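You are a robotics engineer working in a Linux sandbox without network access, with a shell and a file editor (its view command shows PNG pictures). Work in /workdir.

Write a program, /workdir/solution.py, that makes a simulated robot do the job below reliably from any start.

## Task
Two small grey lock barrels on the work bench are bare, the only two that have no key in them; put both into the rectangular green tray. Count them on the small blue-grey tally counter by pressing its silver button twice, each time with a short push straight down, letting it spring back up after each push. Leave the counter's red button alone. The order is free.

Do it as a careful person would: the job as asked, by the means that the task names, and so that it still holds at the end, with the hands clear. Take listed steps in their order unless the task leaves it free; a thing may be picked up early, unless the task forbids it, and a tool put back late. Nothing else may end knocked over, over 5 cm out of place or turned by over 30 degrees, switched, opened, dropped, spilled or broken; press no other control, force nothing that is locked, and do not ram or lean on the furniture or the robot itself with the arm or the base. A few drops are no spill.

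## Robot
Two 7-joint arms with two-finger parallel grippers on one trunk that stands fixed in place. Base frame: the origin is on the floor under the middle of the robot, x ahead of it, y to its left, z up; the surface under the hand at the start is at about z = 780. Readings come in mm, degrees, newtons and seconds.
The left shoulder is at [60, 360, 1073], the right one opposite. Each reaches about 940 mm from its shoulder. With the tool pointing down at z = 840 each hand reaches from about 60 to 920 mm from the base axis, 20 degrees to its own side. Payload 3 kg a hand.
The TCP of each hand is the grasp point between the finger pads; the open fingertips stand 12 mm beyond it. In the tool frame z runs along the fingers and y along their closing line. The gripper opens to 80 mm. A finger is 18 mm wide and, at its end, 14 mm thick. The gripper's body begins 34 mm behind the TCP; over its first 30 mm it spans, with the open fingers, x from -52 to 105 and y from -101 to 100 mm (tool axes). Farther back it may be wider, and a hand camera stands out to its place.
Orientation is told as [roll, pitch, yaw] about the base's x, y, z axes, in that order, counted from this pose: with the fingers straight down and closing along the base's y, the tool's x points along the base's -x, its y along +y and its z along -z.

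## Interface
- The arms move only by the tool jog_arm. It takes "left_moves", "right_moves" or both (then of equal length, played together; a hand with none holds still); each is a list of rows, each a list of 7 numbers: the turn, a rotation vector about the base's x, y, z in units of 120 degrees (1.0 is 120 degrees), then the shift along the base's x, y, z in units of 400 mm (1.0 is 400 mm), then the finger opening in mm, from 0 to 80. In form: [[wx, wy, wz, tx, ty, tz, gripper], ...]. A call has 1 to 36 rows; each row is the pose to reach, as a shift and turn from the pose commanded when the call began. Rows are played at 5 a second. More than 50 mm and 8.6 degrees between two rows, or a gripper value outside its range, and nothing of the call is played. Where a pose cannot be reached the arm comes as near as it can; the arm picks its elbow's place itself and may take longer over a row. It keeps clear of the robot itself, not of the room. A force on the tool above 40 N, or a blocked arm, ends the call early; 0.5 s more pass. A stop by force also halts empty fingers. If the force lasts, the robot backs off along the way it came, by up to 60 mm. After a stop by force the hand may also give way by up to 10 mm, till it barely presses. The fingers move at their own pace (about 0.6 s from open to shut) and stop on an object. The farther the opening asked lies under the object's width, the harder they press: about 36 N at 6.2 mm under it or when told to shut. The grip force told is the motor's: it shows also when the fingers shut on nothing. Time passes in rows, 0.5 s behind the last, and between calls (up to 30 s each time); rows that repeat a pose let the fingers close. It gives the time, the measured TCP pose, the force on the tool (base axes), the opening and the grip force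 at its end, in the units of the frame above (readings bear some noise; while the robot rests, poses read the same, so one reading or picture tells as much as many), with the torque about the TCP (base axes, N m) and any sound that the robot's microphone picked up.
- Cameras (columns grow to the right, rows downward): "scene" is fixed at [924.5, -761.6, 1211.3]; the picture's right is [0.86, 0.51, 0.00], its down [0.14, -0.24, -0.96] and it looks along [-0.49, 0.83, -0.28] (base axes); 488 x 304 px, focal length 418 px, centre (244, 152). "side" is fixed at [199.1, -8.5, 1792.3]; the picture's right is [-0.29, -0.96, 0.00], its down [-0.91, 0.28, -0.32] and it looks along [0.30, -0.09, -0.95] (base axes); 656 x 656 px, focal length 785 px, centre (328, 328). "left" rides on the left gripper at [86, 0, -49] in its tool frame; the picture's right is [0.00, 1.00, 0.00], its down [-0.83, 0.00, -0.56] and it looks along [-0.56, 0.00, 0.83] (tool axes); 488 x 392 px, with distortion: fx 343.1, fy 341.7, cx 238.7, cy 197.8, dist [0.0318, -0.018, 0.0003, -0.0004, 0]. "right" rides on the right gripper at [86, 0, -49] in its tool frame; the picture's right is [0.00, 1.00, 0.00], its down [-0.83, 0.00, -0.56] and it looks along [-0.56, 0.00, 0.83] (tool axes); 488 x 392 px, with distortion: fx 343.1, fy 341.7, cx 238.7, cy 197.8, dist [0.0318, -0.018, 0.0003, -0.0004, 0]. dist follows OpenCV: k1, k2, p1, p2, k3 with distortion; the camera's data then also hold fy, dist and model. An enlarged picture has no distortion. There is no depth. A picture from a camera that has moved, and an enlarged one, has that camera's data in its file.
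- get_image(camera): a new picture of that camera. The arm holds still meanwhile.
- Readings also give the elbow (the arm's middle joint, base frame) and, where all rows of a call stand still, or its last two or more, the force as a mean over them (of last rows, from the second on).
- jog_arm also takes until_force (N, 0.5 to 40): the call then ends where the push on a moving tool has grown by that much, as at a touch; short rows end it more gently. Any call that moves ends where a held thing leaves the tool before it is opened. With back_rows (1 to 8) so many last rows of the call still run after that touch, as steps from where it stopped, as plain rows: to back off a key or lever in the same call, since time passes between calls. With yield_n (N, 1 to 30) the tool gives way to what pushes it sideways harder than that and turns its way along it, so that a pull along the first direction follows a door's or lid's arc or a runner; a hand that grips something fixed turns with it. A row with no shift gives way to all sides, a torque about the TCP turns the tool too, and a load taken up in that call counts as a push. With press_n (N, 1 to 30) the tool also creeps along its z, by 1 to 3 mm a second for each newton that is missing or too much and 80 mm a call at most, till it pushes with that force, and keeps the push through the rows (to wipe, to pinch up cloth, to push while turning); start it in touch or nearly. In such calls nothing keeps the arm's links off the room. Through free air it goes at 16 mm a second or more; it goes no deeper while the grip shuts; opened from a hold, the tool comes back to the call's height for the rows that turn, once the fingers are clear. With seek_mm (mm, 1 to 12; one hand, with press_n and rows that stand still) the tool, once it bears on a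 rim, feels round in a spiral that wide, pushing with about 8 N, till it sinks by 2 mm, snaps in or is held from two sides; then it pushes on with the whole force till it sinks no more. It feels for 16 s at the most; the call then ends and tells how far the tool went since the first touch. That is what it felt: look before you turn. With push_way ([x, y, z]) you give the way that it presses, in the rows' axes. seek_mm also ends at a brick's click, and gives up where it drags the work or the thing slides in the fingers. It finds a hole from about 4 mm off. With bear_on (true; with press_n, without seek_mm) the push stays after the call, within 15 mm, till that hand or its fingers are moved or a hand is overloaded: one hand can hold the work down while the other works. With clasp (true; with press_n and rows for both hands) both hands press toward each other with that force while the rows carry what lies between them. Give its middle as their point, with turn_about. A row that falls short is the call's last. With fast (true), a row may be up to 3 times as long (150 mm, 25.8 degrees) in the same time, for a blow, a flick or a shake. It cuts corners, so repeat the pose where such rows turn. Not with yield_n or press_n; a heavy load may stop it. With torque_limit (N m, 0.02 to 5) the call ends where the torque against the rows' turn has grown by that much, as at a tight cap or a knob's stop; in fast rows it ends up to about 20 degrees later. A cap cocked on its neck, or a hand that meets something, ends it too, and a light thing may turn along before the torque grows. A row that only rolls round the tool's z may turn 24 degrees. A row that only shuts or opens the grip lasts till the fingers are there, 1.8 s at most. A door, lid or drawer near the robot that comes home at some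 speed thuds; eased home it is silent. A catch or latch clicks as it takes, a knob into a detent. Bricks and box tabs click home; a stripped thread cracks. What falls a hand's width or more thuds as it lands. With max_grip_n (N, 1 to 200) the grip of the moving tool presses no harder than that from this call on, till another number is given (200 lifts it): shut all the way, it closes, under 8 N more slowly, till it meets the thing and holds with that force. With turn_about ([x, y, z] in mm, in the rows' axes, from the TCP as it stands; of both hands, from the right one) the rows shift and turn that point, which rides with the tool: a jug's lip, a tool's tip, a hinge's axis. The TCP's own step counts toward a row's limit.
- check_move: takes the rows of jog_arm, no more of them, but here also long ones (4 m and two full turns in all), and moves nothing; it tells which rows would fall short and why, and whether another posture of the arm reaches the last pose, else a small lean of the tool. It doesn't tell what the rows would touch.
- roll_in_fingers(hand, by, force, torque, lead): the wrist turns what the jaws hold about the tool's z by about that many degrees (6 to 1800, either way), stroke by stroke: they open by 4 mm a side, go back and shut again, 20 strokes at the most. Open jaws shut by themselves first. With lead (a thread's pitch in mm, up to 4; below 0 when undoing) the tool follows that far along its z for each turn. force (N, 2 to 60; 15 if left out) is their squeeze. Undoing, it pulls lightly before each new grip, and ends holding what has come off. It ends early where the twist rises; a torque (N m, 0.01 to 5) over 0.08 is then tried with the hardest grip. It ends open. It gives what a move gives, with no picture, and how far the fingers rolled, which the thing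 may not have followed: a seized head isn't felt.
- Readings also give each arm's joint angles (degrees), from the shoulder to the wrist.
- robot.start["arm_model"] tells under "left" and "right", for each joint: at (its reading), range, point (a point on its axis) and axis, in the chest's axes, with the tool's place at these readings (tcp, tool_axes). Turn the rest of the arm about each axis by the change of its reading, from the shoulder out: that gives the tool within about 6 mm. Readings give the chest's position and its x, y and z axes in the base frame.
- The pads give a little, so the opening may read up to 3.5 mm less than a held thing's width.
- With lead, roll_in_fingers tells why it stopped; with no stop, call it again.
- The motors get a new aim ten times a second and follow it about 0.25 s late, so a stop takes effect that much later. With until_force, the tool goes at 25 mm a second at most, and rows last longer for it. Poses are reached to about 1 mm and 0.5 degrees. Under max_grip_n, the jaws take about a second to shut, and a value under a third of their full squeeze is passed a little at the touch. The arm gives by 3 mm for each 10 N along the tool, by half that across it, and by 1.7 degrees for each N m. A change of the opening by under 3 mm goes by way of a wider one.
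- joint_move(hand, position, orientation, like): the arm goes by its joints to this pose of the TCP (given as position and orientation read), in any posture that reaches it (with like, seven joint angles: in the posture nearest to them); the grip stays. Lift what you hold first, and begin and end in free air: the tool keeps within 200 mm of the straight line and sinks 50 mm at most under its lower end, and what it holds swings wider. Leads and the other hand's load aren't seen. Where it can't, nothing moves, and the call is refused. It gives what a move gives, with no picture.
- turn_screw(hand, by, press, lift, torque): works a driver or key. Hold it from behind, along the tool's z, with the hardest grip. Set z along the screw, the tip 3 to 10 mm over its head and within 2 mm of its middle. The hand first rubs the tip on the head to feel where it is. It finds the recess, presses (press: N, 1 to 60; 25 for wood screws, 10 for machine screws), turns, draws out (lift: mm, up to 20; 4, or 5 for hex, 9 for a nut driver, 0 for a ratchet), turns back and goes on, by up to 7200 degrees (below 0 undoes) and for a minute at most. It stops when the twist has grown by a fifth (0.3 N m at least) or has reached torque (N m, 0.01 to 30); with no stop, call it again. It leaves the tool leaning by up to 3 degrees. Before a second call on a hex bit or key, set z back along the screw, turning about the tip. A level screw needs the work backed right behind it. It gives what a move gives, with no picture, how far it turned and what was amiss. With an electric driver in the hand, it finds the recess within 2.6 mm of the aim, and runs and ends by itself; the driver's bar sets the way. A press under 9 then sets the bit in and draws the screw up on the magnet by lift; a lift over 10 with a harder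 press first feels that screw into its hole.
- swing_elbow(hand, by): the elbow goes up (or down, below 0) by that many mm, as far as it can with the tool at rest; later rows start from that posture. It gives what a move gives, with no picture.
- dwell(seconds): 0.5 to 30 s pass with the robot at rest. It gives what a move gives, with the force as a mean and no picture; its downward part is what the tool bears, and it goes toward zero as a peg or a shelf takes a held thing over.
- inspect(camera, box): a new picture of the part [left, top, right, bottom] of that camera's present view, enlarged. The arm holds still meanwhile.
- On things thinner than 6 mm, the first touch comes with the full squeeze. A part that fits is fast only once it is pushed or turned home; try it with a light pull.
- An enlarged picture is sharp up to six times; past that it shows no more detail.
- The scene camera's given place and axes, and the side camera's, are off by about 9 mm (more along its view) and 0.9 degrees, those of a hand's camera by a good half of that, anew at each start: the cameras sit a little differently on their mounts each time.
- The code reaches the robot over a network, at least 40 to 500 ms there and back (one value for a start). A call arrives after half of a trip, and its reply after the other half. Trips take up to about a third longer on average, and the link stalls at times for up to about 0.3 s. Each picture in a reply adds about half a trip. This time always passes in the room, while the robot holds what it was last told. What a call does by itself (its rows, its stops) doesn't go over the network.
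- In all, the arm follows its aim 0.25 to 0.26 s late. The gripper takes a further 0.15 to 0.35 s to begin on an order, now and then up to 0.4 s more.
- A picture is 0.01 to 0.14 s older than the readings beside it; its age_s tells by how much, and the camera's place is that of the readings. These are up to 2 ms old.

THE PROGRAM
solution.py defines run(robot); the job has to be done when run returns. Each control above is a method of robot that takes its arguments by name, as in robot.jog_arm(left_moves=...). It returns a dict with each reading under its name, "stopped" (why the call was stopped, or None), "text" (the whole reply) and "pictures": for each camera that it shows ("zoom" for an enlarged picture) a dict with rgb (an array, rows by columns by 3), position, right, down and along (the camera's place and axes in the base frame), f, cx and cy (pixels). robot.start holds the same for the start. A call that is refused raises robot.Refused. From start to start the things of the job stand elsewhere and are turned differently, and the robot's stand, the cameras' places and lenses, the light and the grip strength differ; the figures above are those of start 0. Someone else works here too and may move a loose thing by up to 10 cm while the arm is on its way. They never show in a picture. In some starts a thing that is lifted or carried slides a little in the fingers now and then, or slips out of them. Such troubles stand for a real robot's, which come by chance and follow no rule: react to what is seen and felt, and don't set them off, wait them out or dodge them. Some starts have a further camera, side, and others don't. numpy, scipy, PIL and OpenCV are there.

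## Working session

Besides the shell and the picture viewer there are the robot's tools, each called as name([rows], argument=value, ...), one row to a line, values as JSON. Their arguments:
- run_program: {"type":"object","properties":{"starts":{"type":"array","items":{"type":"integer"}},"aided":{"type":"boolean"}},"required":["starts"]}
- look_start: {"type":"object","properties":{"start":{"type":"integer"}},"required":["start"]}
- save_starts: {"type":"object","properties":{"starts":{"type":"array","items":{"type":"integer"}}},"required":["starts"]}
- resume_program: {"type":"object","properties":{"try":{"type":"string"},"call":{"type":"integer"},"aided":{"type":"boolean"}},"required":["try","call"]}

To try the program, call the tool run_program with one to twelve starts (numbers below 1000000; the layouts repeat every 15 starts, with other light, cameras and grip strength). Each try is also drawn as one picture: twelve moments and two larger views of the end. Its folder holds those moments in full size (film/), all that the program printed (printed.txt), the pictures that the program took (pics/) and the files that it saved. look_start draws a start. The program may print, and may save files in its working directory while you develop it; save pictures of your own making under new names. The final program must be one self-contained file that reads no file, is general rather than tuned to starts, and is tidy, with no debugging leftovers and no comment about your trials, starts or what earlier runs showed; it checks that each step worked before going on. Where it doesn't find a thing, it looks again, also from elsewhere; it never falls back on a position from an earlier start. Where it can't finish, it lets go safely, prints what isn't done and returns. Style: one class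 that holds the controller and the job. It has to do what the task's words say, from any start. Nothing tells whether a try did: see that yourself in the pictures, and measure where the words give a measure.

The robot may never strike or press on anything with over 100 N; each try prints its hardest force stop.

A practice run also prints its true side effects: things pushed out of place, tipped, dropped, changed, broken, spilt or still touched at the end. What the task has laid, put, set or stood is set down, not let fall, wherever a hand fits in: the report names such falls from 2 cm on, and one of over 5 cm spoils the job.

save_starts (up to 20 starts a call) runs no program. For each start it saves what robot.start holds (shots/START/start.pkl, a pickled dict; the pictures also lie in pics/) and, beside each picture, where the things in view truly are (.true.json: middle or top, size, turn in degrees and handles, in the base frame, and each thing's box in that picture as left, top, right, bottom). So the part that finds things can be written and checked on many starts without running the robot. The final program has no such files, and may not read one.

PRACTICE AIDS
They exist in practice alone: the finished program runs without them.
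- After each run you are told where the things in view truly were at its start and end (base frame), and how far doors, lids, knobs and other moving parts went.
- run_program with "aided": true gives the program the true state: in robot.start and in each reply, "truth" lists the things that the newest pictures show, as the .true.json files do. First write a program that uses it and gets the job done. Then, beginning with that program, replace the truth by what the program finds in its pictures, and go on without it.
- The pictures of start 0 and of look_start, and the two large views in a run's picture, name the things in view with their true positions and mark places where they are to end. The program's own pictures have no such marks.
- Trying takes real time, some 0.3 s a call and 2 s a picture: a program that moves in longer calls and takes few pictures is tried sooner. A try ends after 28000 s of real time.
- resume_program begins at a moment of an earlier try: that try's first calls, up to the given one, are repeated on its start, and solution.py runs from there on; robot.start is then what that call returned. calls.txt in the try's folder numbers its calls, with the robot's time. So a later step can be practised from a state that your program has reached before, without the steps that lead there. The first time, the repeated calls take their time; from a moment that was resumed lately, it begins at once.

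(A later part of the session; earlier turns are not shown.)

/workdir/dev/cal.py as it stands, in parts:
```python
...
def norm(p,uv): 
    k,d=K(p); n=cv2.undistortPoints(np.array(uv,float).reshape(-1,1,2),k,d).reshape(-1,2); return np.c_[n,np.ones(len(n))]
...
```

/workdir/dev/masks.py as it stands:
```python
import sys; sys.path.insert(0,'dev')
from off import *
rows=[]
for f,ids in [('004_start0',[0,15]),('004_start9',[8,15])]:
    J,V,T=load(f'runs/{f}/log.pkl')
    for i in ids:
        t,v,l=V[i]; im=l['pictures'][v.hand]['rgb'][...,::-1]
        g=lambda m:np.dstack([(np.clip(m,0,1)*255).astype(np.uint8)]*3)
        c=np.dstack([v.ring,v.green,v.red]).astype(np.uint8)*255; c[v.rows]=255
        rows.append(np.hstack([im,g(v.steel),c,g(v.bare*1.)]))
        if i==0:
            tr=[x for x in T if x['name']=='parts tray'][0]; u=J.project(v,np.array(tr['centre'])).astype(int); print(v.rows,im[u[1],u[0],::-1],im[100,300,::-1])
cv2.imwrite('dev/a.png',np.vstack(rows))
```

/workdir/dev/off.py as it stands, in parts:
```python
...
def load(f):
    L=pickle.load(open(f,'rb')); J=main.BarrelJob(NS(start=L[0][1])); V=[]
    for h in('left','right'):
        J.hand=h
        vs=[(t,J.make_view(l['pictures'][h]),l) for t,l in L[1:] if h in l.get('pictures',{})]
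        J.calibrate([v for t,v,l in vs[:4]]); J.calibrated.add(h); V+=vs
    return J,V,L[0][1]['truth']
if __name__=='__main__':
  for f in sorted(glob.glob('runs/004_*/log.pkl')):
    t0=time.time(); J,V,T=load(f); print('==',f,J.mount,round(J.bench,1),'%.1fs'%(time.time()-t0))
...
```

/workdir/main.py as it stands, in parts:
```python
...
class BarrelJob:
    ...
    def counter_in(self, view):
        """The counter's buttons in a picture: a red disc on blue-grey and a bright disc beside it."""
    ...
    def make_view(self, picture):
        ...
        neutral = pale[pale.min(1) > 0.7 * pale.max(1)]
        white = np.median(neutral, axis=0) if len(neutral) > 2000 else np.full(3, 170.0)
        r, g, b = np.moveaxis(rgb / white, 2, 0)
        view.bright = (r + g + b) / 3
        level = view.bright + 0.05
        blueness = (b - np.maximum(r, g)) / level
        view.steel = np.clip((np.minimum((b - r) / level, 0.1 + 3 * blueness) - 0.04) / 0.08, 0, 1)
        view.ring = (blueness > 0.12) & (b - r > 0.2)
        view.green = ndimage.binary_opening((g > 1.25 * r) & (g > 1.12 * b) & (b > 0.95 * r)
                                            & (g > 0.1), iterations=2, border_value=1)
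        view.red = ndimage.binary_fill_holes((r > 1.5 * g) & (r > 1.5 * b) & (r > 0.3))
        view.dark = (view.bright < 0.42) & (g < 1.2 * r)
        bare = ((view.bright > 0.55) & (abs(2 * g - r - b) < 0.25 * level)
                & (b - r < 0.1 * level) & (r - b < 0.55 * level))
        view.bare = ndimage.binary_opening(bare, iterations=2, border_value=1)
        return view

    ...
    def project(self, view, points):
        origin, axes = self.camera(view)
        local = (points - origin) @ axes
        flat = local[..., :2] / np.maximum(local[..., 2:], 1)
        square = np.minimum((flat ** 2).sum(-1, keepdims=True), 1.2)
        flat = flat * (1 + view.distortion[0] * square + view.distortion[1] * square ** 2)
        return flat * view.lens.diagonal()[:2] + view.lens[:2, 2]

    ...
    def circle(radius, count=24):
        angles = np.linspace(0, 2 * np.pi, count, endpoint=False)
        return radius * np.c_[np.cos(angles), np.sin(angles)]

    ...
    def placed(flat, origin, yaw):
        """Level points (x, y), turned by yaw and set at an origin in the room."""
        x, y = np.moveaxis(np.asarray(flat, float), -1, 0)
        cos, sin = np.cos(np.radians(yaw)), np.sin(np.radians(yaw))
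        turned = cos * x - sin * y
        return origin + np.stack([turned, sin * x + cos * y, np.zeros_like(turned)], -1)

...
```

```bash
cd /workdir && sed -n 283,500p main.py
```

```text
        for place, distance, turn in looks:
            found = finder(self.look_at(place, distance, 10, turn=turn))
            if found:
                yield found

    # ----------------------------------------------------------------- planning

    def plan_grasp(self, barrel, views):
        """The reachable grasp, across the barrel or end to end, that best clears its neighbours."""
        heights = self.height_map(views, barrel.centre[:2] - 160, barrel.centre[:2] + 160, barrel)
        ways = [(skew, BARREL_WIDTH, 30, 20, abs(skew) / 10) for skew in (0, -15, 15)]
        ways.append((90, BARREL_LENGTH, 48, 32, 3))
        grasps = []
        for hand, (skew, width, opening, max_pitch, cost) in itertools.product(SIDE, ways):
            low, high = YAW_RANGE[hand]
            yaws = np.arange(low + (barrel.yaw + skew - low) % 180, high, 180)
            for yaw, pitch in itertools.product(yaws, range(-max_pitch, max_pitch + 1, 4)):
                pose = self.grasp_pose(barrel, pitch, yaw)
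                points = self.hand_points([pose], opening)
                if not self.in_reach(hand, pose) or points.body[:, 2].min() < self.bench + 6:
                    continue
                failures = sum(np.linalg.norm(pose - failed) < 18 for failed in self.failed_grasps)
                total = (cost + abs(pitch) / 8 + abs(yaw) / 90 + 20 * (hand != self.hand)
                         + 15 * failures + self.intrusion(heights, points.fingers, 0)
                         + self.intrusion(heights, points.body, 8))
                hang = BARREL_LENGTH / 2 * abs(np.sin(np.radians(pitch))) * (width == BARREL_WIDTH)
                grasps.append(SimpleNamespace(hand=hand, pose=pose, width=width, opening=opening,
                                              hang=hang, cost=total))
        if not grasps:
            raise RuntimeError("the barrel is out of reach")
        return min(grasps, key=lambda grasp: grasp.cost)

    def grasp_pose(self, barrel, pitch, yaw):
        """The pose whose fingertips touch the bench with the barrel between the pads."""
        axes = self.axes([0, 0, 0, 0, pitch, yaw])
        position = barrel.centre - axes @ [-0.12 * pitch, 0, TIP - 4]
        height = self.bench - TIP * axes[2, 2] + FINGER_WIDTH / 2 * abs(axes[2, 0])
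        return np.array([*position[:2], height, 0, pitch, yaw])

    def plan_spot(self):
        """The pose that lays the barrel in the tray, clear of its walls and of the other barrel."""
        reach = self.grasp.width / 2 + 4 + FINGER_THICKNESS + 4
        outline = self.grid(np.linspace(-reach, reach, 15), [-FINGER_WIDTH / 2, 0, FINGER_WIDTH / 2])
        if self.grasp.width == BARREL_WIDTH:
            outline = np.vstack([outline, self.grid([-7, 7], [-BARREL_LENGTH / 2, BARREL_LENGTH / 2])])
        low, high = YAW_RANGE[self.hand]
        yaws = np.arange(low + (self.tray.yaw + 90 - low) % 180, high, 180)
        yaw = min(yaws, key=lambda yaw: abs(yaw - self.pose[self.hand][5]))
        spots = []
        for offset in self.grid(np.arange(-36, 37, 3), np.arange(-24, 25, 3)):
            room = (TRAY_FLOOR_SIZE / 2 - abs(outline + offset)).min()
            points = self.placed(outline + offset, self.tray.centre, self.tray.yaw)
            for other in self.tray.contents:
                room = min(room, self.distance_to_axis(other, points).min() - 3)
            centre = self.placed(offset, self.tray.centre, self.tray.yaw)
            pose = np.array([*centre[:2], self.bench + TRAY_FLOOR_HEIGHT + TIP, 0, 0, yaw])
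            if self.in_reach(self.hand, pose):
                leave_room = 0 if self.tray.contents else abs(offset) @ [0.01, 0.03]
                spots.append((min(room, 12 if self.tray.contents else 9) + leave_room, pose))
        if not spots:
            raise RuntimeError("the tray is out of reach")
        return max(spots, key=lambda spot: spot[0])[1]

    def plan_route(self, spot):
        """Poses that carry the barrel low, over bare bench where it can, to above the spot."""
        start = self.pose[self.hand]
        goal = self.at_height(spot, CARRY_HEIGHT + self.grasp.hang)
        corners = np.array([start[:2], goal[:2]])
        heights = self.height_map(self.views[-14:], corners.min(0) - 260, corners.max(0) + 260)
        routes = []
        for dx, dy, lift in itertools.product((0, -60, 60), (0, -60, 60, -120, 120), (0, 30, 60)):
            begin, end = self.shifted(start, lift), self.shifted(goal, lift)
            via = (begin + end) / 2 + [dx, dy, 0, 0, 0, 0]
            via[2] = max(begin[2], end[2])
            poses = np.vstack([np.linspace(begin, via, 20), np.linspace(via, end, 20)])
            if not all(self.in_reach(self.hand, pose, 3) for pose in poses):
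                continue
            points = self.hand_points(poses, self.grasp.width)
            clutter = np.mean(self.height_at(heights, points.fingers) > 0)
            cost = (np.hypot(dx, dy) / 60 + lift / 3 + 40 * clutter
                    + self.intrusion(heights, points.fingers, 8)
                    + self.intrusion(heights, points.body, 0) / 2)
            routes.append((cost, [begin, via, end, goal]))
        if not routes:
            raise RuntimeError("there is no way to the tray within reach")
        return min(routes, key=lambda route: route[0])[1]

    def hand_points(self, poses, opening):
        """Points on the fingertips and on the hand's underside at these poses."""
        def slab(xs, ys, z):
            flat = self.grid(xs, ys)
            return np.c_[flat, np.full(len(flat), z)]

        pads = opening / 2 + np.array([0, 0.5, 1]) * FINGER_THICKNESS
        fingers = slab(np.linspace(-0.5, 0.5, 3) * FINGER_WIDTH, np.r_[-pads, pads], TIP)
        body = np.vstack([slab([-10, 10], [-pads[2] - 12, pads[2] + 12], -TIP - 6),
                          slab([-24, 0, 24], np.linspace(-101, 101, 21), -BODY_START),
                          slab([-52, -38, 75, 90, 105], [-20, 0, 20], -BODY_START)])
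        return SimpleNamespace(**{
            name: np.vstack([pose[:3] + part @ self.axes(pose).T for pose in poses])
            for name, part in (("fingers", fingers), ("body", body))})

    def height_map(self, views, low, high, without=None):
        """How high things may stand in an area: up to where some view sees the bench past them."""
        xs, ys = (np.arange(a, b, MAP_CELL) for a, b in zip(low, high))
        cells = self.grid(xs, ys)
        heights = np.zeros(len(cells))
        covered = np.arange(len(cells))
        for level in np.arange(0, 120, 5):
            points = np.c_[cells[covered], np.full(len(covered), self.bench + level)]
            free = np.zeros(len(covered), bool)
            for view in views:
                passable = view.bare | view.green if level >= TRAY_HEIGHT else view.bare
                free |= self.sample(view, passable, points) > 0.5
            covered = covered[~free]
            heights[covered] = level + 5
        if without is not None:
            heights[self.distance_to_axis(without, cells) < BARREL_WIDTH] = 0
        return SimpleNamespace(low=low, cells=ndimage.maximum_filter(heights.reshape(len(xs), -1), 3))

    @staticmethod
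    def height_at(heights, points):
        index = (points[:, :2] - heights.low) / MAP_CELL
        return ndimage.map_coordinates(heights.cells, index.T, order=0, mode="nearest")

    def intrusion(self, heights, points, margin):
        """A cost for how far, and how many, points come within the margin of a thing's top."""
        tops = self.height_at(heights, points)
        depth = np.clip(tops + margin - (points[:, 2] - self.bench), 0, 30) * (tops > 0)
        return depth.max() / 2 + 4 * depth.mean()

    def in_reach(self, hand, pose, slack=0):
        along = self.axes(pose)[:, 2]
        span = pose[:3] - HAND_LENGTH * along - SHOULDER * [1, SIDE[hand], 1]
        axial = span @ along
        radial = np.linalg.norm(span - axial * along) - WRIST_OFFSET
        return np.hypot(axial, radial) < ARM_LENGTH + slack

    # --------------------------------------------------------------- perception

    def barrels_in(self, view):
        """Bare barrels in a picture: a blue ring, a blue-grey body behind it, no key before it."""
        if view.barrels is None:
            count, _, _, middles = cv2.connectedComponentsWithStats(view.ring.astype(np.uint8))
            rings = self.on_plane(view, middles[1:count], self.bench + BARREL_WIDTH / 2)
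            found = filter(None, (self.fit_barrel(view, ring) for ring in rings))
            view.barrels = []
            for barrel in sorted(found, key=lambda b: -b.score):
                if not self.nearest(view.barrels, barrel.centre, 10):
                    view.barrels.append(barrel)
        return view.barrels

    def fit_barrel(self, view, ring):
        """Fit a barrel's outline behind a blue spot; its yaw points from the ring to the stub."""
        around = self.placed(self.circle(24), ring, 0)
        if np.mean(self.sample(view, view.dark, around) < 0.5) < 0.45:
            return None
        inside = self.grid(np.linspace(-14, 13, 10), np.linspace(-5.5, 5.5, 5))
        outside = np.vstack([self.grid(np.linspace(-14, 14, 8), [-11, -9, 9, 11]),
                             self.grid([-20, -18, 18, 20], [-5, 0, 5])])

        def best_of(fits):
            def level(points):
                spots = self.placed(points, np.c_[fits[:, :2], np.full(len(fits), ring[2])][:, None],
                                    fits[:, 2:])
                return self.sample(view, view.steel, spots).mean(1)
            scores = np.nan_to_num(level(inside) - level(outside), nan=-1)
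            return fits[scores.argmax()], scores.max()

        yaws = np.arange(0, 360, 10)
        fit, score = best_of(np.c_[self.placed([12, 0], ring, yaws)[:, :2], yaws])
        steps = np.array(list(itertools.product((-2, -1, 0, 1, 2), repeat=3))) * [1, 1, 3]
        for scale in (1.5, 0.7, 0.3):
            fit, score = best_of(fit + scale * steps)
        centre = np.array([*fit[:2], ring[2]])
        keyway = self.placed(self.grid(np.linspace(-36, -25, 6), np.linspace(-7, 7, 5)), centre, fit[2])
        key = np.mean(~(self.sample(view, view.dark, keyway) < 0.5))
        if score < 0.45 or key > 0.3 or np.linalg.norm(centre - view.position) > 650:
            return None
        return SimpleNamespace(centre=centre, yaw=fit[2], score=score - key)

    def tray_in(self, view):
        """The green tray in a picture; only where it is 'whole' are its place and yaw exact."""
        contours, _ = cv2.findContours(view.green.astype(np.uint8), cv2.RETR_EXTERNAL,
                                       cv2.CHAIN_APPROX_SIMPLE)
        if not contours:
            return None
        pixels = max(contours, key=cv2.contourArea)[:, 0]
        rim = self.on_plane(view, pixels, self.bench + TRAY_HEIGHT)
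        middle, size, yaw = cv2.minAreaRect(rim[:, :2].astype(np.float32))
        if size[0] < size[1]:
            size, yaw = size[::-1], yaw + 90
        excess = size - TRAY_SIZE
        if size[1] < 20 or excess.max() > 50:
            return None
        whole = (pixels.min() > 1 and (pixels.max(0) < [view.green.shape[1] - 2, view.rows - 2]).all()
                 and excess.min() > -8 and excess.max() < 20)
        centre = np.array([*middle, self.bench])
        if whole:
            # The walls that face the camera widen the outline, so the far rims give the place.
            far = np.sign(self.placed((centre - view.position)[:2], np.zeros(3), -yaw)[:2])
            centre = self.placed(far * excess / 2, centre, yaw)
        return SimpleNamespace(centre=centre, yaw=yaw, whole=whole,
                               range=np.linalg.norm(centre - view.position))

    def tray_unmoved(self, view):
        """Whether the part of the tray that a close picture shows is where it should be."""
        flat = self.grid(np.arange(-110, 111, 3), np.arange(-90, 91, 3))
        beyond = (abs(flat) - TRAY_SIZE / 2).max(1)
        points = self.placed(flat, self.tray.centre + [0, 0, TRAY_HEIGHT], self.tray.yaw)
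        green = self.sample(view, view.green, points)
        rim = green[(beyond > -14) & (beyond < -5) & ~np.isnan(green)]
        around = green[(beyond > 7) & (beyond < 25) & ~np.isnan(green)]
        return len(rim) > 20 and rim.mean() > 0.85 and around.sum() <= 0.12 * len(around)

    def in_tray(self, point):
        offset = self.placed((point - self.tray.centre)[:2], np.zeros(3), -self.tray.yaw)[:2]
        return (abs(offset) < TRAY_SIZE / 2 - 8).all()
```

View /workdir/start0/pics/000_side.png

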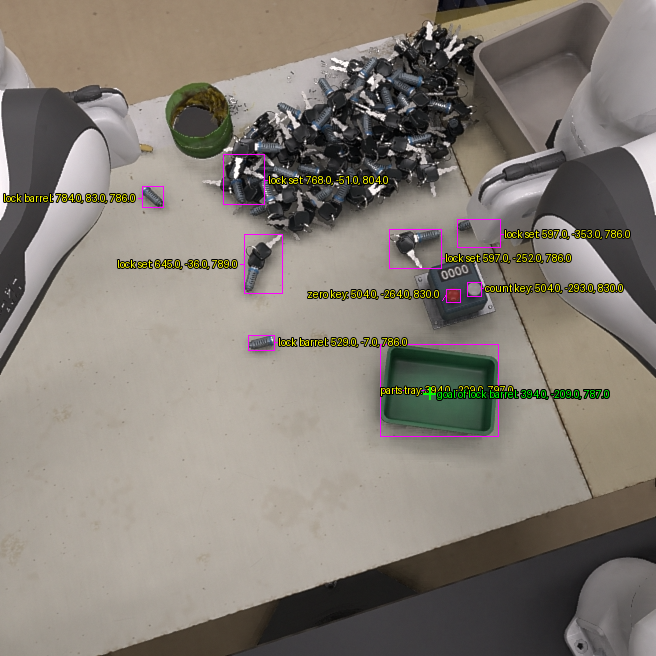

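```bash
cd /workdir && sed -n 500,548p main.py; cat dev/base.py; cat solution.py | tail -80
```

```text
        return (abs(offset) < TRAY_SIZE / 2 - 8).all()

    def carried_along(self, old, new):
        """Where the barrels of a tray lie if they have moved with it."""
        if old is None:
            return []
        turn = self.wrap(2 * (new.yaw - old.yaw)) / 2
        return [SimpleNamespace(centre=self.placed((b.centre - old.centre)[:2], new.centre, turn),
                                yaw=b.yaw + turn) for b in old.contents]

    def counter_in(self, view):
        """The counter's buttons in a picture: a red disc on blue-grey and a bright disc beside it."""
        count, _, stats, middles = cv2.connectedComponentsWithStats(view.red.astype(np.uint8))
        reds = self.on_plane(view, middles[1:count], self.bench + BUTTON_HEIGHT)
        for red, area in zip(reds, stats[1:, cv2.CC_STAT_AREA]):
            scale = np.linalg.norm(red - view.position) / view.lens[0, 0]
            housing = self.sample(view, view.steel, self.placed(self.circle(13), red, 0))
            if not 10 < 2 * np.sqrt(area / np.pi) * scale < 24 or np.mean(housing > 0.5) < 0.4:
                continue
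            spots = self.placed(np.vstack([self.circle(r, 90) for r in range(23, 37, 2)]), red, 0)
            disc = np.vstack([self.circle(2.5, 6), self.circle(6, 14)])
            inner, outer = (self.sample(view, view.bright, self.placed(points, spots[:, None], 0))
                            for points in (disc, self.circle(11.5)))
            low, high = np.percentile(outer, 65, axis=1), np.percentile(inner, 15, axis=1)
            best = np.nan_to_num(high - low, nan=-1).argmax()
            if not high[best] - low[best] > 0.1:
                continue
            silver = spots[best]
            disc = self.grid(*[np.arange(-10, 10.1, 0.5)] * 2)
            disc = disc[np.linalg.norm(disc, axis=1) <= 10]
            for _ in range(3):
                points = self.placed(disc, silver, 0)
                lit = self.sample(view, view.bright, points) > (low[best] + high[best]) / 2
                silver = points[lit].mean(0)
            origin, _ = self.camera(view)
            return SimpleNamespace(red=red, silver=silver, red_ray=(origin, red),
                                   silver_ray=(origin, silver))
        return None

    def display_changed(self, before, after, counter):
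        """Whether the counter's top, where its digits are, differs between two pictures."""
        line = counter.red - counter.silver
        flat = self.grid(np.arange(-24, 24, 0.4), np.arange(-30, 30, 0.4))
        points = self.placed(flat, (counter.red + counter.silver) / 2 - [0, 0, 6],
                             np.degrees(np.arctan2(line[1], line[0])))
        old, new = (np.nan_to_num(self.sample(view, view.bright, points)).reshape(120, -1)
                    for view in (before, after))
        old, new = (ndimage.gaussian_filter(patch, 1.5) for patch in (old, new))
        core = (slice(4, -4),) * 2
import pickle, numpy as np
from scipy.spatial.transform import Rotation as Rot
R0=np.diag([-1.,1,-1])
def rpy(r,p,y): return Rot.from_euler('xyz',[r,p,y],degrees=True).as_matrix()@R0
class B:
    def __init__(s,robot):
        s.r=robot; s.last=robot.start; s.log=[('start',robot.start)]; s.g={h:float(np.clip(robot.start[h+'_gripper_width'],0,80)) for h in('left','right')}
    def pose(s,h): return np.array(s.last[h+'_position']),rpy(*s.last[h+'_orientation'])
    def rows(s,h,p,R,g,n):
        p0,Ra=s.pose(h); w=Rot.from_matrix(R@Ra.T).as_rotvec(degrees=True); d=np.array(p)-p0
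        return [[*(w*k/n/120),*(d*k/n/400),g] for k in range(1,n+1)]
    def n(s,h,p,R,step):
        p0,Ra=s.pose(h); w=Rot.from_matrix(R@Ra.T).as_rotvec(degrees=True); d=np.array(p)-p0
        return int(max(1,np.ceil(np.linalg.norm(d)/step),np.ceil(np.linalg.norm(w)/8)))
    def go(s,h,p,R,g=None,step=40,hold=0,tag='',**kw):
        if g is not None: s.g[h]=g
        rows=s.rows(h,p,R,s.g[h],s.n(h,p,R,step)); rows+=[rows[-1]]*hold
        rows=[[float(x) for x in r] for r in rows]
        s.last=s.r.jog_arm(**{h+'_moves':rows},**kw); s.log.append((tag,s.last))
        l=s.last
        print('go',tag,h,np.round(p,1),'->',l[h+'_position'],l[h+'_orientation'],'F',l[h+'_contact_force'],'w',l[h+'_gripper_width'],l[h+'_gripper_force'],'q',l[h+'_joint angles'],'el',l[h+'_elbow'],'stop',l['stopped'],'t',l['time_s'],list(l.get('pictures',{})))
        return l
    def pic(s,c,tag=''):
        l=s.r.get_image(camera=c); s.log.append((tag,l)); return l
    def zoom(s,c,box,tag=''):
        l=s.r.inspect(camera=c,box=box); s.log.append((tag,l)); return l
    def save(s): pickle.dump(s.log,open('log.pkl','wb'))
    def truth(s,name): return [t for t in (s.r.start['truth']['things'] if isinstance(s.r.start['truth'],dict) else s.r.start['truth']) if t['name']==name]
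import pickle, numpy as np
from scipy.spatial.transform import Rotation as Rot
R0=np.diag([-1.,1,-1])
def rpy(r,p,y): return Rot.from_euler('xyz',[r,p,y],degrees=True).as_matrix()@R0
class B:
    def __init__(s,robot):
        s.r=robot; s.last=robot.start; s.log=[('start',robot.start)]; s.g={h:float(np.clip(robot.start[h+'_gripper_width'],0,80)) for h in('left','right')}
    def pose(s,h): return np.array(s.last[h+'_position']),rpy(*s.last[h+'_orientation'])
    def rows(s,h,p,R,g,n):
        p0,Ra=s.pose(h); w=Rot.from_matrix(R@Ra.T).as_rotvec(degrees=True); d=np.array(p)-p0
        return [[*(w*k/n/120),*(d*k/n/400),g] for k in range(1,n+1)]
    def n(s,h,p,R,step):
        p0,Ra=s.pose(h); w=Rot.from_matrix(R@Ra.T).as_rotvec(degrees=True); d=np.array(p)-p0
        return int(max(1,np.ceil(np.linalg.norm(d)/step),np.ceil(np.linalg.norm(w)/8)))
    def go(s,h,p,R,g=None,step=40,hold=0,tag='',**kw):
        if g is not None: s.g[h]=g
        rows=s.rows(h,p,R,s.g[h],s.n(h,p,R,step)); rows+=[rows[-1]]*hold
        rows=[[float(x) for x in r] for r in rows]
        s.last=s.r.jog_arm(**{h+'_moves':rows},**kw); s.log.append((tag,s.last))
        l=s.last
        print('go',tag,h,np.round(p,1),'->',l[h+'_position'],l[h+'_orientation'],'F',l[h+'_contact_force'],'w',l[h+'_gripper_width'],l[h+'_gripper_force'],'q',l[h+'_joint angles'],'el',l[h+'_elbow'],'stop',l['stopped'],'t',l['time_s'],list(l.get('pictures',{})))
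        return l
    def pic(s,c,tag=''):
        l=s.r.get_image(camera=c); s.log.append((tag,l)); return l
    def zoom(s,c,box,tag=''):
        l=s.r.inspect(camera=c,box=box); s.log.append((tag,l)); return l
    def save(s): pickle.dump(s.log,open('log.pkl','wb'))
    def truth(s,name): return [t for t in (s.r.start['truth']['things'] if isinstance(s.r.start['truth'],dict) else s.r.start['truth']) if t['name']==name]
def ori(yaw,tilt=0):
    return Rot.from_euler('z',yaw,degrees=True).as_matrix()@Rot.from_euler('y',-tilt,degrees=True).as_matrix()@R0
def vp(aim,yaw,tilt,dist):
    R=ori(yaw,tilt); return np.array(aim,float)-dist*(R@[-.56,0,.83])-R@[86,0,-49],R
VIEWS=[((480,0,780),0,-25,480),((580,0,780),-40,0,380),((560,0,780),0,8,300),((580,0,780),40,0,380),((720,30,780),0,-10,420)]
def run(robot):
    b=B(robot)
    try:
        T=robot.start['truth']
        D=ori(0)
        p,_=b.pose('right')
        b.go('right',[p[0],p[1],1350],D)
        b.go('right',[400,-400,1350],D)
        for v in VIEWS:
            b.go('left',*vp(*v)); l=b.pic('left','survey')
        bars=sorted([t for t in l['truth'] if t['name']=='lock barrel'],key=lambda t:t['centre'][0])
        for k,t in enumerate(bars):
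            c=np.array(t['centre'],float)
            R=ori(0,0) if k==0 else ori(-60,19)
            b.go('left',c+[0,0,6]-R[:,2]*140,R,g=80); b.pic('left','high')
            b.go('left',c+[0,0,6]-R[:,2]*70,R,g=50); l=b.pic('left','low')
            b.go('left',c+[0,0,6]-R[:,2]*140,R,g=80)
        b.go('left',[450,350,1150],D)
        b.go('right',[450,-100,1350],D)
        for v in VIEWS[:4]:
            b.go('right',*vp(*v)); l=b.pic('right','survey')
        key=np.array([t for t in T if t['name']=='count key'][0]['centre'])
        b.go('right',*vp(key,-45,0,240)); b.pic('right','c0')
        b.go('right',key+[0,30,80],D,g=0); b.pic('right','c1')
        b.go('right',key+[0,-2,50],D,g=0); b.pic('right','c2')
        b.pic('scene')
        if 'side' in robot.start['pictures']: b.pic('side')
    finally: b.save()
```

```bash
cd /workdir && python3 - <<'E'
import sys; sys.path.insert(0,'dev')
from off import *
rows=[]
for f in ['004_start0','004_start9','004_start5']:
    J,V,T=load(f'runs/{f}/log.pkl')
    rows.append(np.hstack([V[i][2]['pictures'][V[i][1].hand]['rgb'][...,::-1] for i in (13,14,15)]))
cv2.imwrite('dev/a.png',np.vstack(rows))
E
```

```text
(no output)
```

View /workdir/dev/a.png

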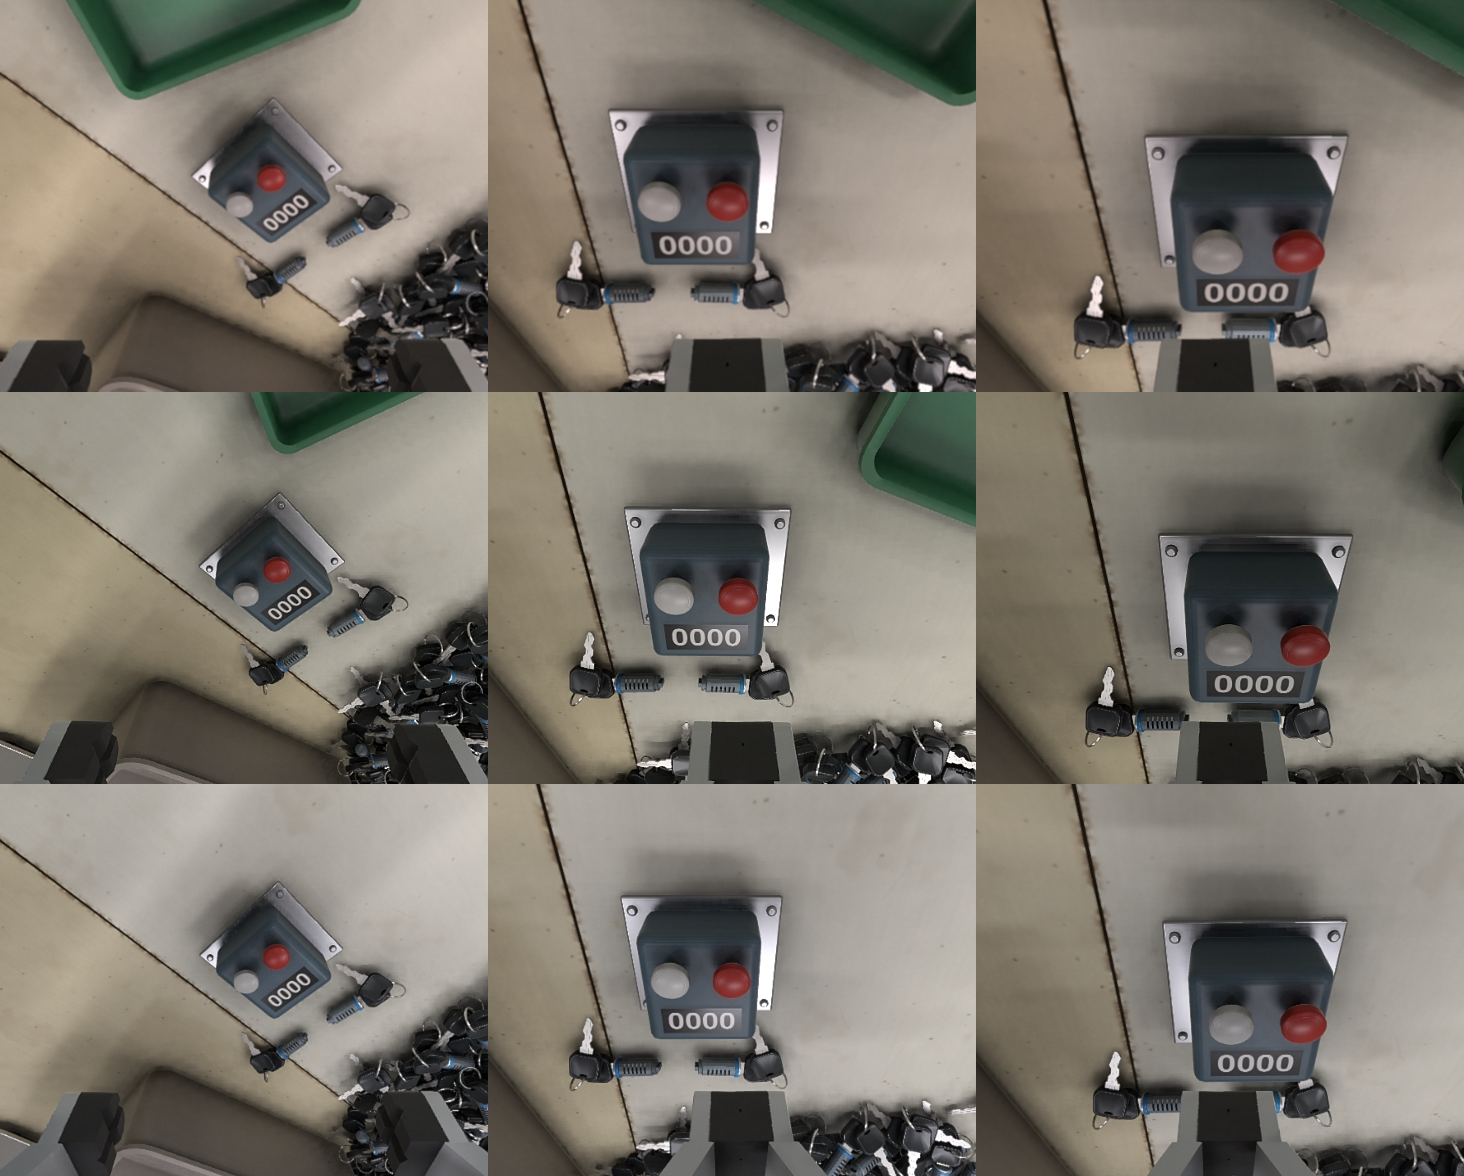

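```bash
cd /workdir && python3 - <<'E'
s=open('main.py').read()
old=s[s.index("        view.green = ndimage.binary_opening("):s.index("        view.red = ndimage")]
new='''        green = (g > 1.25 * r) & (g > 1.12 * b) & (b > 0.95 * r) & (g > 0.1)
        view.green = ndimage.binary_fill_holes(ndimage.grey_opening(green, 5))
'''
s=s.replace(old,new)
s=s.replace("view.bare = ndimage.binary_opening(bare, iterations=2, border_value=1)","view.bare = ndimage.grey_opening(bare, 5)")
open('main.py','w').write(s)
E
python3 dev/off.py; python3 dev/masks.py
```

```text
== runs/004_start0/log.pkl {'left': array([-1.5, -2.8,  1.6,  0.4,  0.1,  0.1]), 'right': array([-0.2, -2.6,  8.5, -0. , -0.1,  0.2])} 780.8 0.9s
bar  |0 -0,-1,2°(0.87) |1 0,-3,2°(0.86) |2 0,-1,5°(0.85) |3 0,1,2°(0.88) |4 -0,-2,-1°(0.85) 4,2,-1°(0.62) |5 0,-1,1°(0.94) |6 -0,-1,3°(0.94) |7 -0,2,-2°(0.93) |8 1,-1,-7°(0.70) |9 1,-1,0°(0.84) |10 0,-2,2°(0.84) |11 0,-0,3°(0.82) |12 0,1,2°(0.83) |13 |14 |15 0.1s
tray  |0 -0,-2,0°W |1 40,55,54° |9 1,3,0° |10 43,60,54° |13 36,-27,-20° |14 43,4,1°
ctr  |0 31.0,27.7 |9 31.4,30.4 |13 1.2,-1.4 |14 1.8,0.0 |15 -12.1,11.5
== runs/004_start1/log.pkl {'left': array([ -3.9,  -1.4, -17.7,  -0.2,   0.6,  -0.1]), 'right': array([-0.8, -4.9, -3.6, -0.2,  0.7, -0.5])} 780.4 0.9s
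bar  |0 1,-2,-4°(0.81) |1 1,-3,3°(0.81) |2 1,-1,4°(0.84) |3 1,1,-1°(0.80) |4 -0,-2,5°(0.83) 5,2,0°(0.78) |5 1,-1,2°(0.90) |6 1,-0,4°(0.94) |7 1,0,-3°(0.93) |8 2,-1,-7°(0.80) |9 0,-1,3°(0.81) |10 1,-2,1°(0.84) |11 1,-1,3°(0.84) |12 1,1,2°(0.81) |13 |14 |15 0.1s
tray  |0 -1,-2,-0°W |1 17,9,1° |2 27,4,-0° |3 33,21,14° |9 0,-1,0°W |10 22,13,2° |11 33,3,-0° |12 33,22,14°
ctr  |0 0.9,-2.9 |9 31.4,28.6 |13 1.8,-1.3 |14 2.2,-0.1 |15 -11.5,11.4
== runs/004_start10/log.pkl {'left': array([ 0.3, -1.3, -5.4, -0.4, -0.4,  0.2]), 'right': array([ 1.2,  6. ,  3.5, -0.2, -0.5,  0.5])} 780.9 0.8s
bar  |0 0,0,3°(0.87) |1 -0,-1,0°(0.90) |2 -0,2,-1°(0.81) |3 1,2,2°(0.86) FALSE[ 611.4 -211.7](0.49) |4 -0,-1,1°(0.88) |5 0,-0,2°(0.95) |6 1,-0,4°(0.94) |7 0,0,-1°(0.93) |8 1,-2,-11°(0.72) |9 -1,-0,2°(0.88) |10 -1,-1,2°(0.86) |11 -2,1,2°(0.86) |12 -1,1,2°(0.87) |13 |14 |15 0.1s
tray  |0 -2,2,-0°W |1 -0,1,-0° |2 36,2,-4° |3 -1,-0,0° |9 -2,1,0°W |10 -0,1,-0° |11 41,2,-4° |12 -0,-2,-0°
ctr  |0 0.9,-2.1 |9 -0.2,-1.5 |13 0.6,-0.2 |14 22.5,26.4 |15 1.1,0.2
== runs/004_start11/log.pkl {'left': array([ 5.1,  0.3, -6.8,  0.4,  0.1, -0.6]), 'right': array([ -2.6,  -0.3, -13.8,  -0.4,  -0.1,  -0.3])} 783.4 0.8s
bar  |0 2,-1,2°(0.86) |1 1,-3,2°(0.85) |2 2,-0,2°(0.87) |3 1,1,3°(0.89) |4 4,-0,1°(0.87) 2,3,-1°(0.74) |5 1,-0,5°(0.96) |6 -0,0,4°(0.97) |7 1,0,-2°(0.94) |8 -1,1,-11°(0.81) |9 -1,-1,-0°(0.82) |10 -2,-1,3°(0.85) |11 -4,-1,5°(0.89) |12 -2,-1,3°(0.81) |13 |14 |15 0.1s
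tray  |0 4,1,-0°W |1 41,35,-14° |9 0,-0,0°W |10 34,33,-14°
ctr  |13 -1.3,0.2 |14 -1.3,-0.2 |15 -0.8,-0.4
== runs/004_start3/log.pkl {'left': array([ 4.1,  3.6, -9.1,  0.2,  0.1,  0.1]), 'right': array([  1.5,  -2.8, -11.7,   0.5,   0.4,   0.2])} 780.1 0.8s
bar  |0 -0,-1,3°(0.85) |1 0,-3,1°(0.84) |2 0,-0,2°(0.85) |3 0,1,3°(0.84) |4 -1,-2,4°(0.85) 4,2,-2°(0.80) |5 0,-1,2°(0.91) |6 0,-1,6°(0.94) |7 0,-1,-3°(0.93) |8 -1,-2,-7°(0.78) |9 -0,-1,-4°(0.85) |10 -1,-2,2°(0.86) |11 -1,-0,3°(0.83) |12 -1,0,2°(0.85) |13 |14 |15 0.1s
tray  |0 -1,-2,0°W |1 -1,-2,0°W |2 5,3,0° |3 1,0,1° |5 56,-11,-25° |6 35,12,0° |9 -1,-1,0°W |10 -2,-1,0°W |11 -1,1,0° |12 -1,-1,0°
ctr  |0 30.9,27.2 |9 29.7,28.1 |13 0.6,-1.4 |14 0.5,-0.4 |15 1.3,-0.1
== runs/004_start5/log.pkl {'left': array([ 5.2,  0.8, -6.2,  0.3,  0.1, -0.6]), 'right': array([-3.6, -1.2, -8.8, -0.4,  0.1,  0.1])} 780.8 0.9s
bar  |0 0,-0,2°(0.88) |1 0,-2,2°(0.85) |2 0,-0,4°(0.86) |3 0,2,2°(0.88) |4 -0,-1,-0°(0.89) 3,2,-1°(0.84) |5 0,0,2°(0.96) |6 1,0,5°(0.95) |7 1,1,-4°(0.92) |8 0,-1,-9°(0.72) |9 0,-0,1°(0.84) |10 -1,-1,0°(0.84) |11 -1,0,5°(0.85) |12 -1,2,3°(0.85) |13 |14 |15 0.1s
tray  |0 -0,-1,0°W |1 50,44,76° |9 0,-1,-0°W |10 48,43,75°
ctr  |0 31.2,28.9 |9 0.4,-0.3 |13 0.5,-0.1 |14 1.1,0.4 |15 1.6,1.0
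== runs/004_start6/log.pkl {'left': array([-3.6, -2.5,  2.6,  0.4, -0.8, -0.1]), 'right': array([-1.4,  2.8, -3.1, -0.4, -0.3, -0.3])} 780.1 0.9s
bar  |0 0,0,2°(0.89) |1 0,-1,1°(0.90) |2 0,1,5°(0.89) |3 0,2,3°(0.91) |4 0,-1,2°(0.91) |5 0,0,2°(0.97) |6 -0,1,7°(0.97) |7 0,1,-2°(0.92) |8 2,0,-15°(0.68) |9 -1,-0,3°(0.87) |10 -0,-1,2°(0.90) |11 -1,0,3°(0.86) |12 -0,2,2°(0.86) |13 |14 |15 0.2s
tray  |0 1,-1,0°W |1 1,3,-0° |2 23,-4,90° |3 -0,0,-0° |5 61,-9,-78° |6 52,11,90° |9 1,-1,-0°W |10 0,4,-0° |11 25,-4,90° |12 -0,-0,-0°
ctr  |0 1.4,-1.9 |9 0.9,-0.9 |13 0.9,-0.0 |14 0.9,1.0 |15 1.6,1.3
== runs/004_start9/log.pkl {'left': array([-1.2,  2. , -3.4,  0. ,  0.3,  0.5]), 'right': array([-3.8, -5.8, -1.1, -0.2, -0.1, -0.3])} 780.1 0.9s
bar  |0 -0,-2,1°(0.87) |1 -0,-4,3°(0.83) |2 -1,-1,3°(0.87) |3 -0,0,2°(0.88) |4 -1,-2,1°(0.86) 3,2,-2°(0.84) |5 -0,-1,4°(0.95) |6 -1,-0,2°(0.94) |7 -1,0,-1°(0.93) |8 -0,-1,-3°(0.73) |9 -1,-1,1°(0.86) |10 -1,-2,2°(0.83) |11 -2,-0,3°(0.90) |12 -1,0,2°(0.86) |13 |14 |15 0.2s
tray  |0 -0,-3,0°W |1 28,27,49° |2 18,59,85° |3 38,52,60° |5 42,41,90° |9 -1,-1,-0°W |10 4,19,-0° |11 15,60,85° |12 32,54,60° |13 30,-51,-25° |14 14,-52,0°
ctr  |13 0.2,-0.2 |14 0.1,0.4 |15 -13.8,11.7
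272 [ 81 117  96] [176 170 163]
```

View /workdir/dev/a.png

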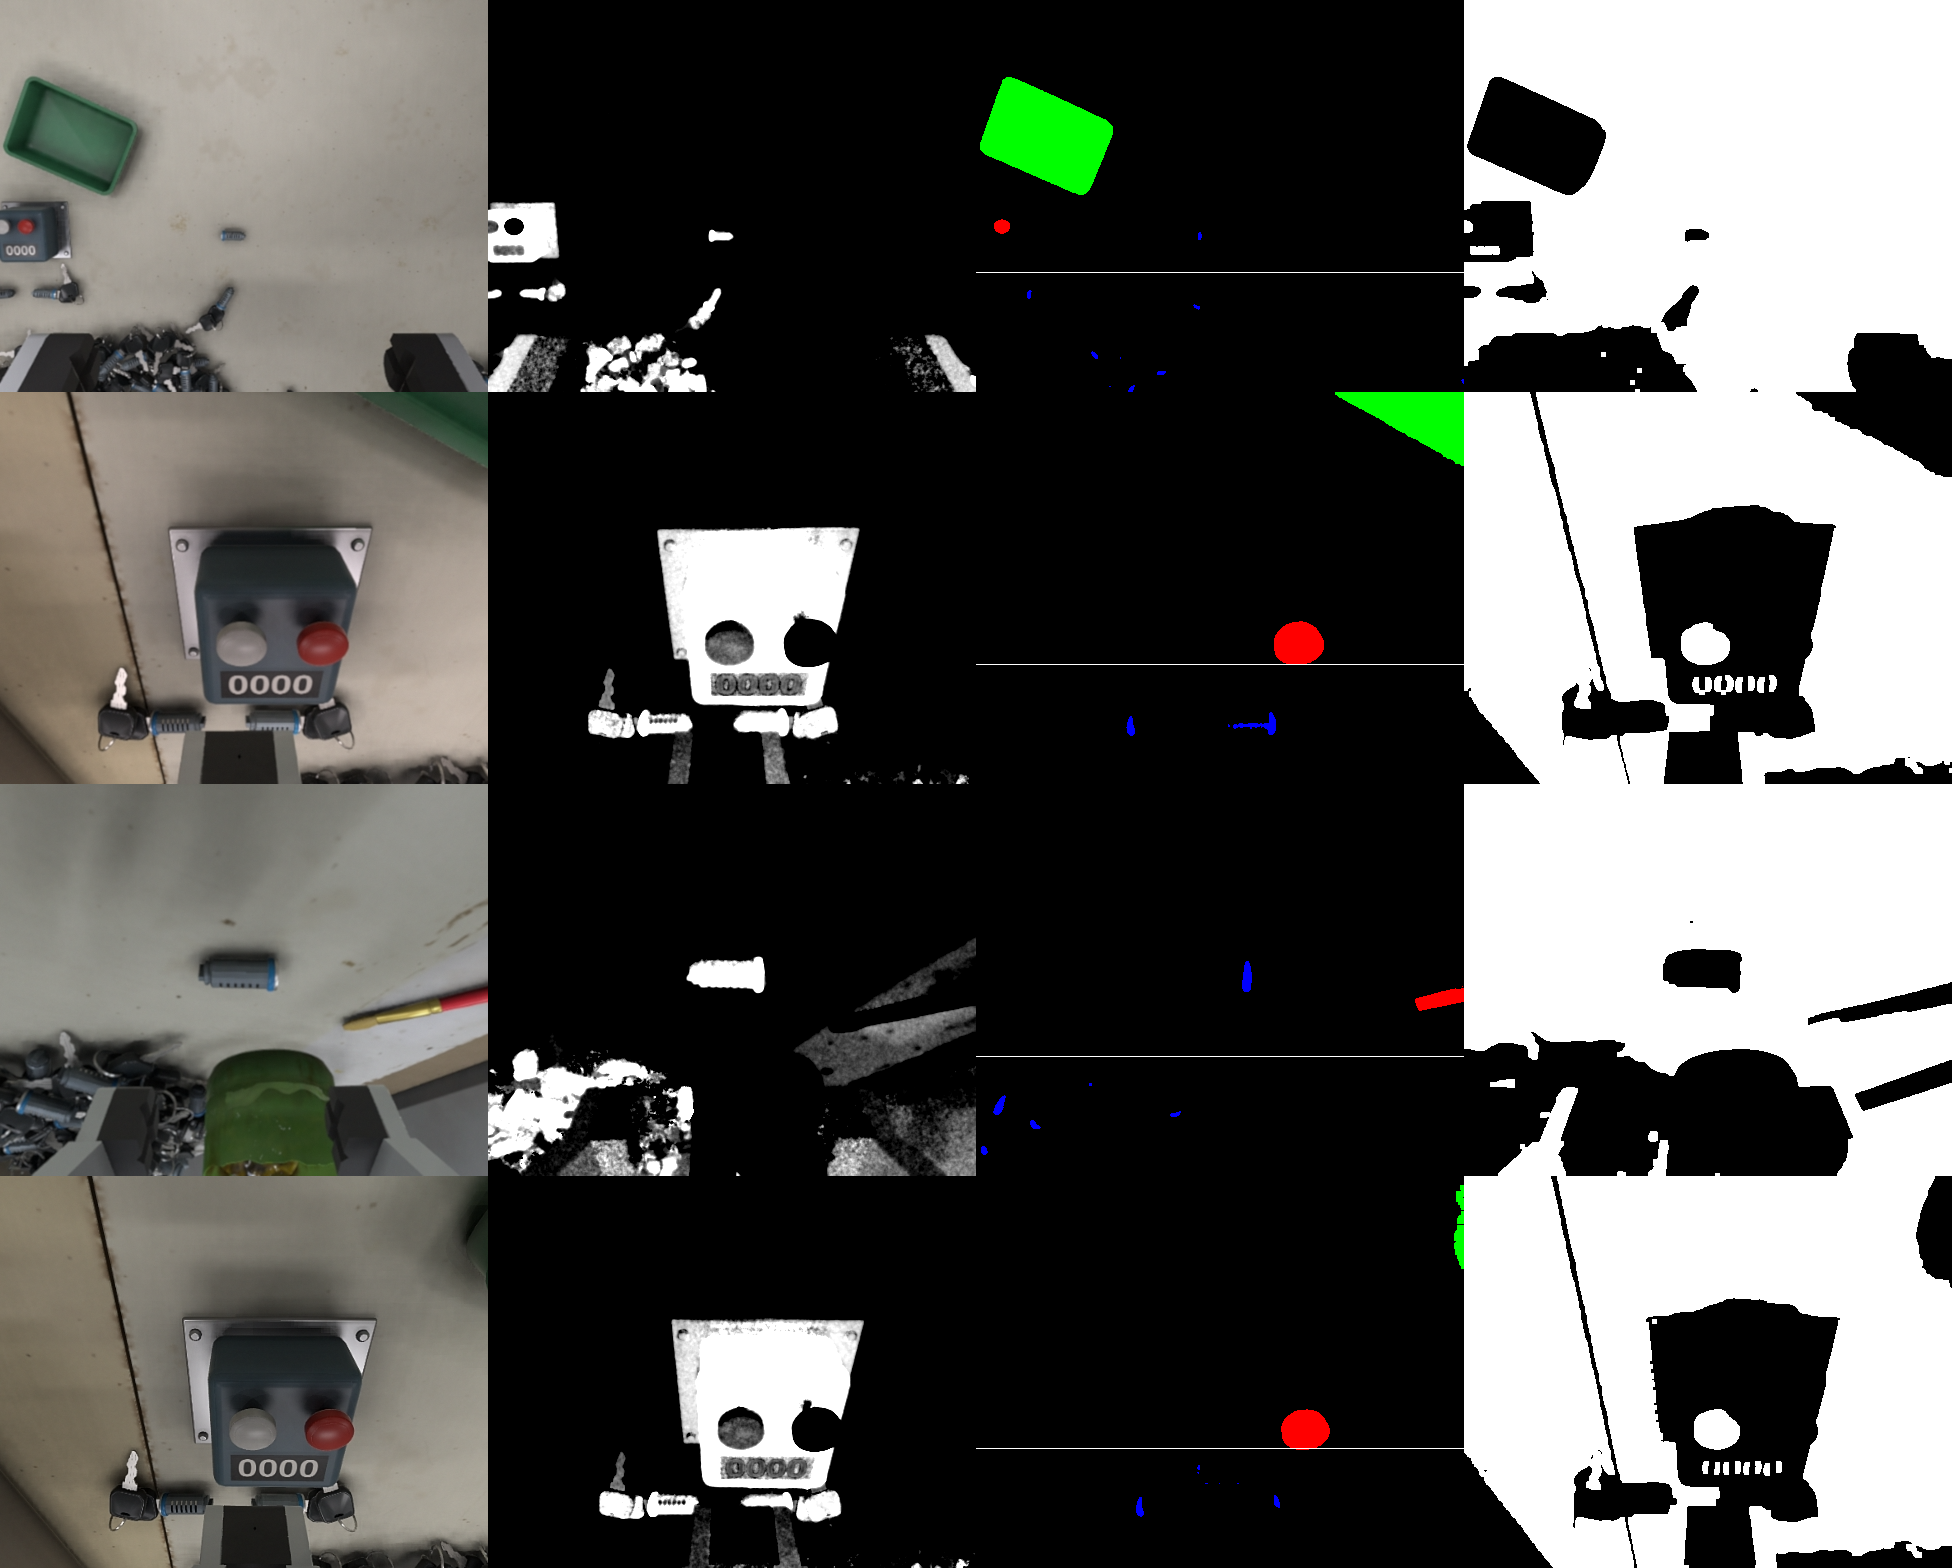

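```bash
cd /workdir && cat > dev/ctr.py <<'E'
import sys; sys.path.insert(0,'dev')
from off import *
ims=[]
for f in sorted(glob.glob('runs/004_*/log.pkl')):
    J,V,T=load(f); K=np.array([x for x in T if x['name']=='count key'][0]['centre'])
    for i,(t,v,l) in enumerate(V):
        x=J.counter_in(v)
        if x and np.linalg.norm((x.silver-K)[:2])>5:
            im=l['pictures'][v.hand]['rgb'][...,::-1].copy()
            for p in J.project(v,J.placed(J.circle(8),x.silver,0)): cv2.circle(im,tuple(p.astype(int)),1,(0,255,0),-1)
            cv2.putText(im,f'{f[9:16]} {i}',(4,14),0,.5,(0,255,255)); ims.append(im)
print(len(ims)); ims=ims[:12]
while len(ims)%4: ims.append(ims[0]*0)
if ims: cv2.imwrite('dev/a.png',np.vstack([np.hstack(ims[i:i+4]) for i in range(0,len(ims),4)]))
E
python3 dev/ctr.py
```

```text
10
```

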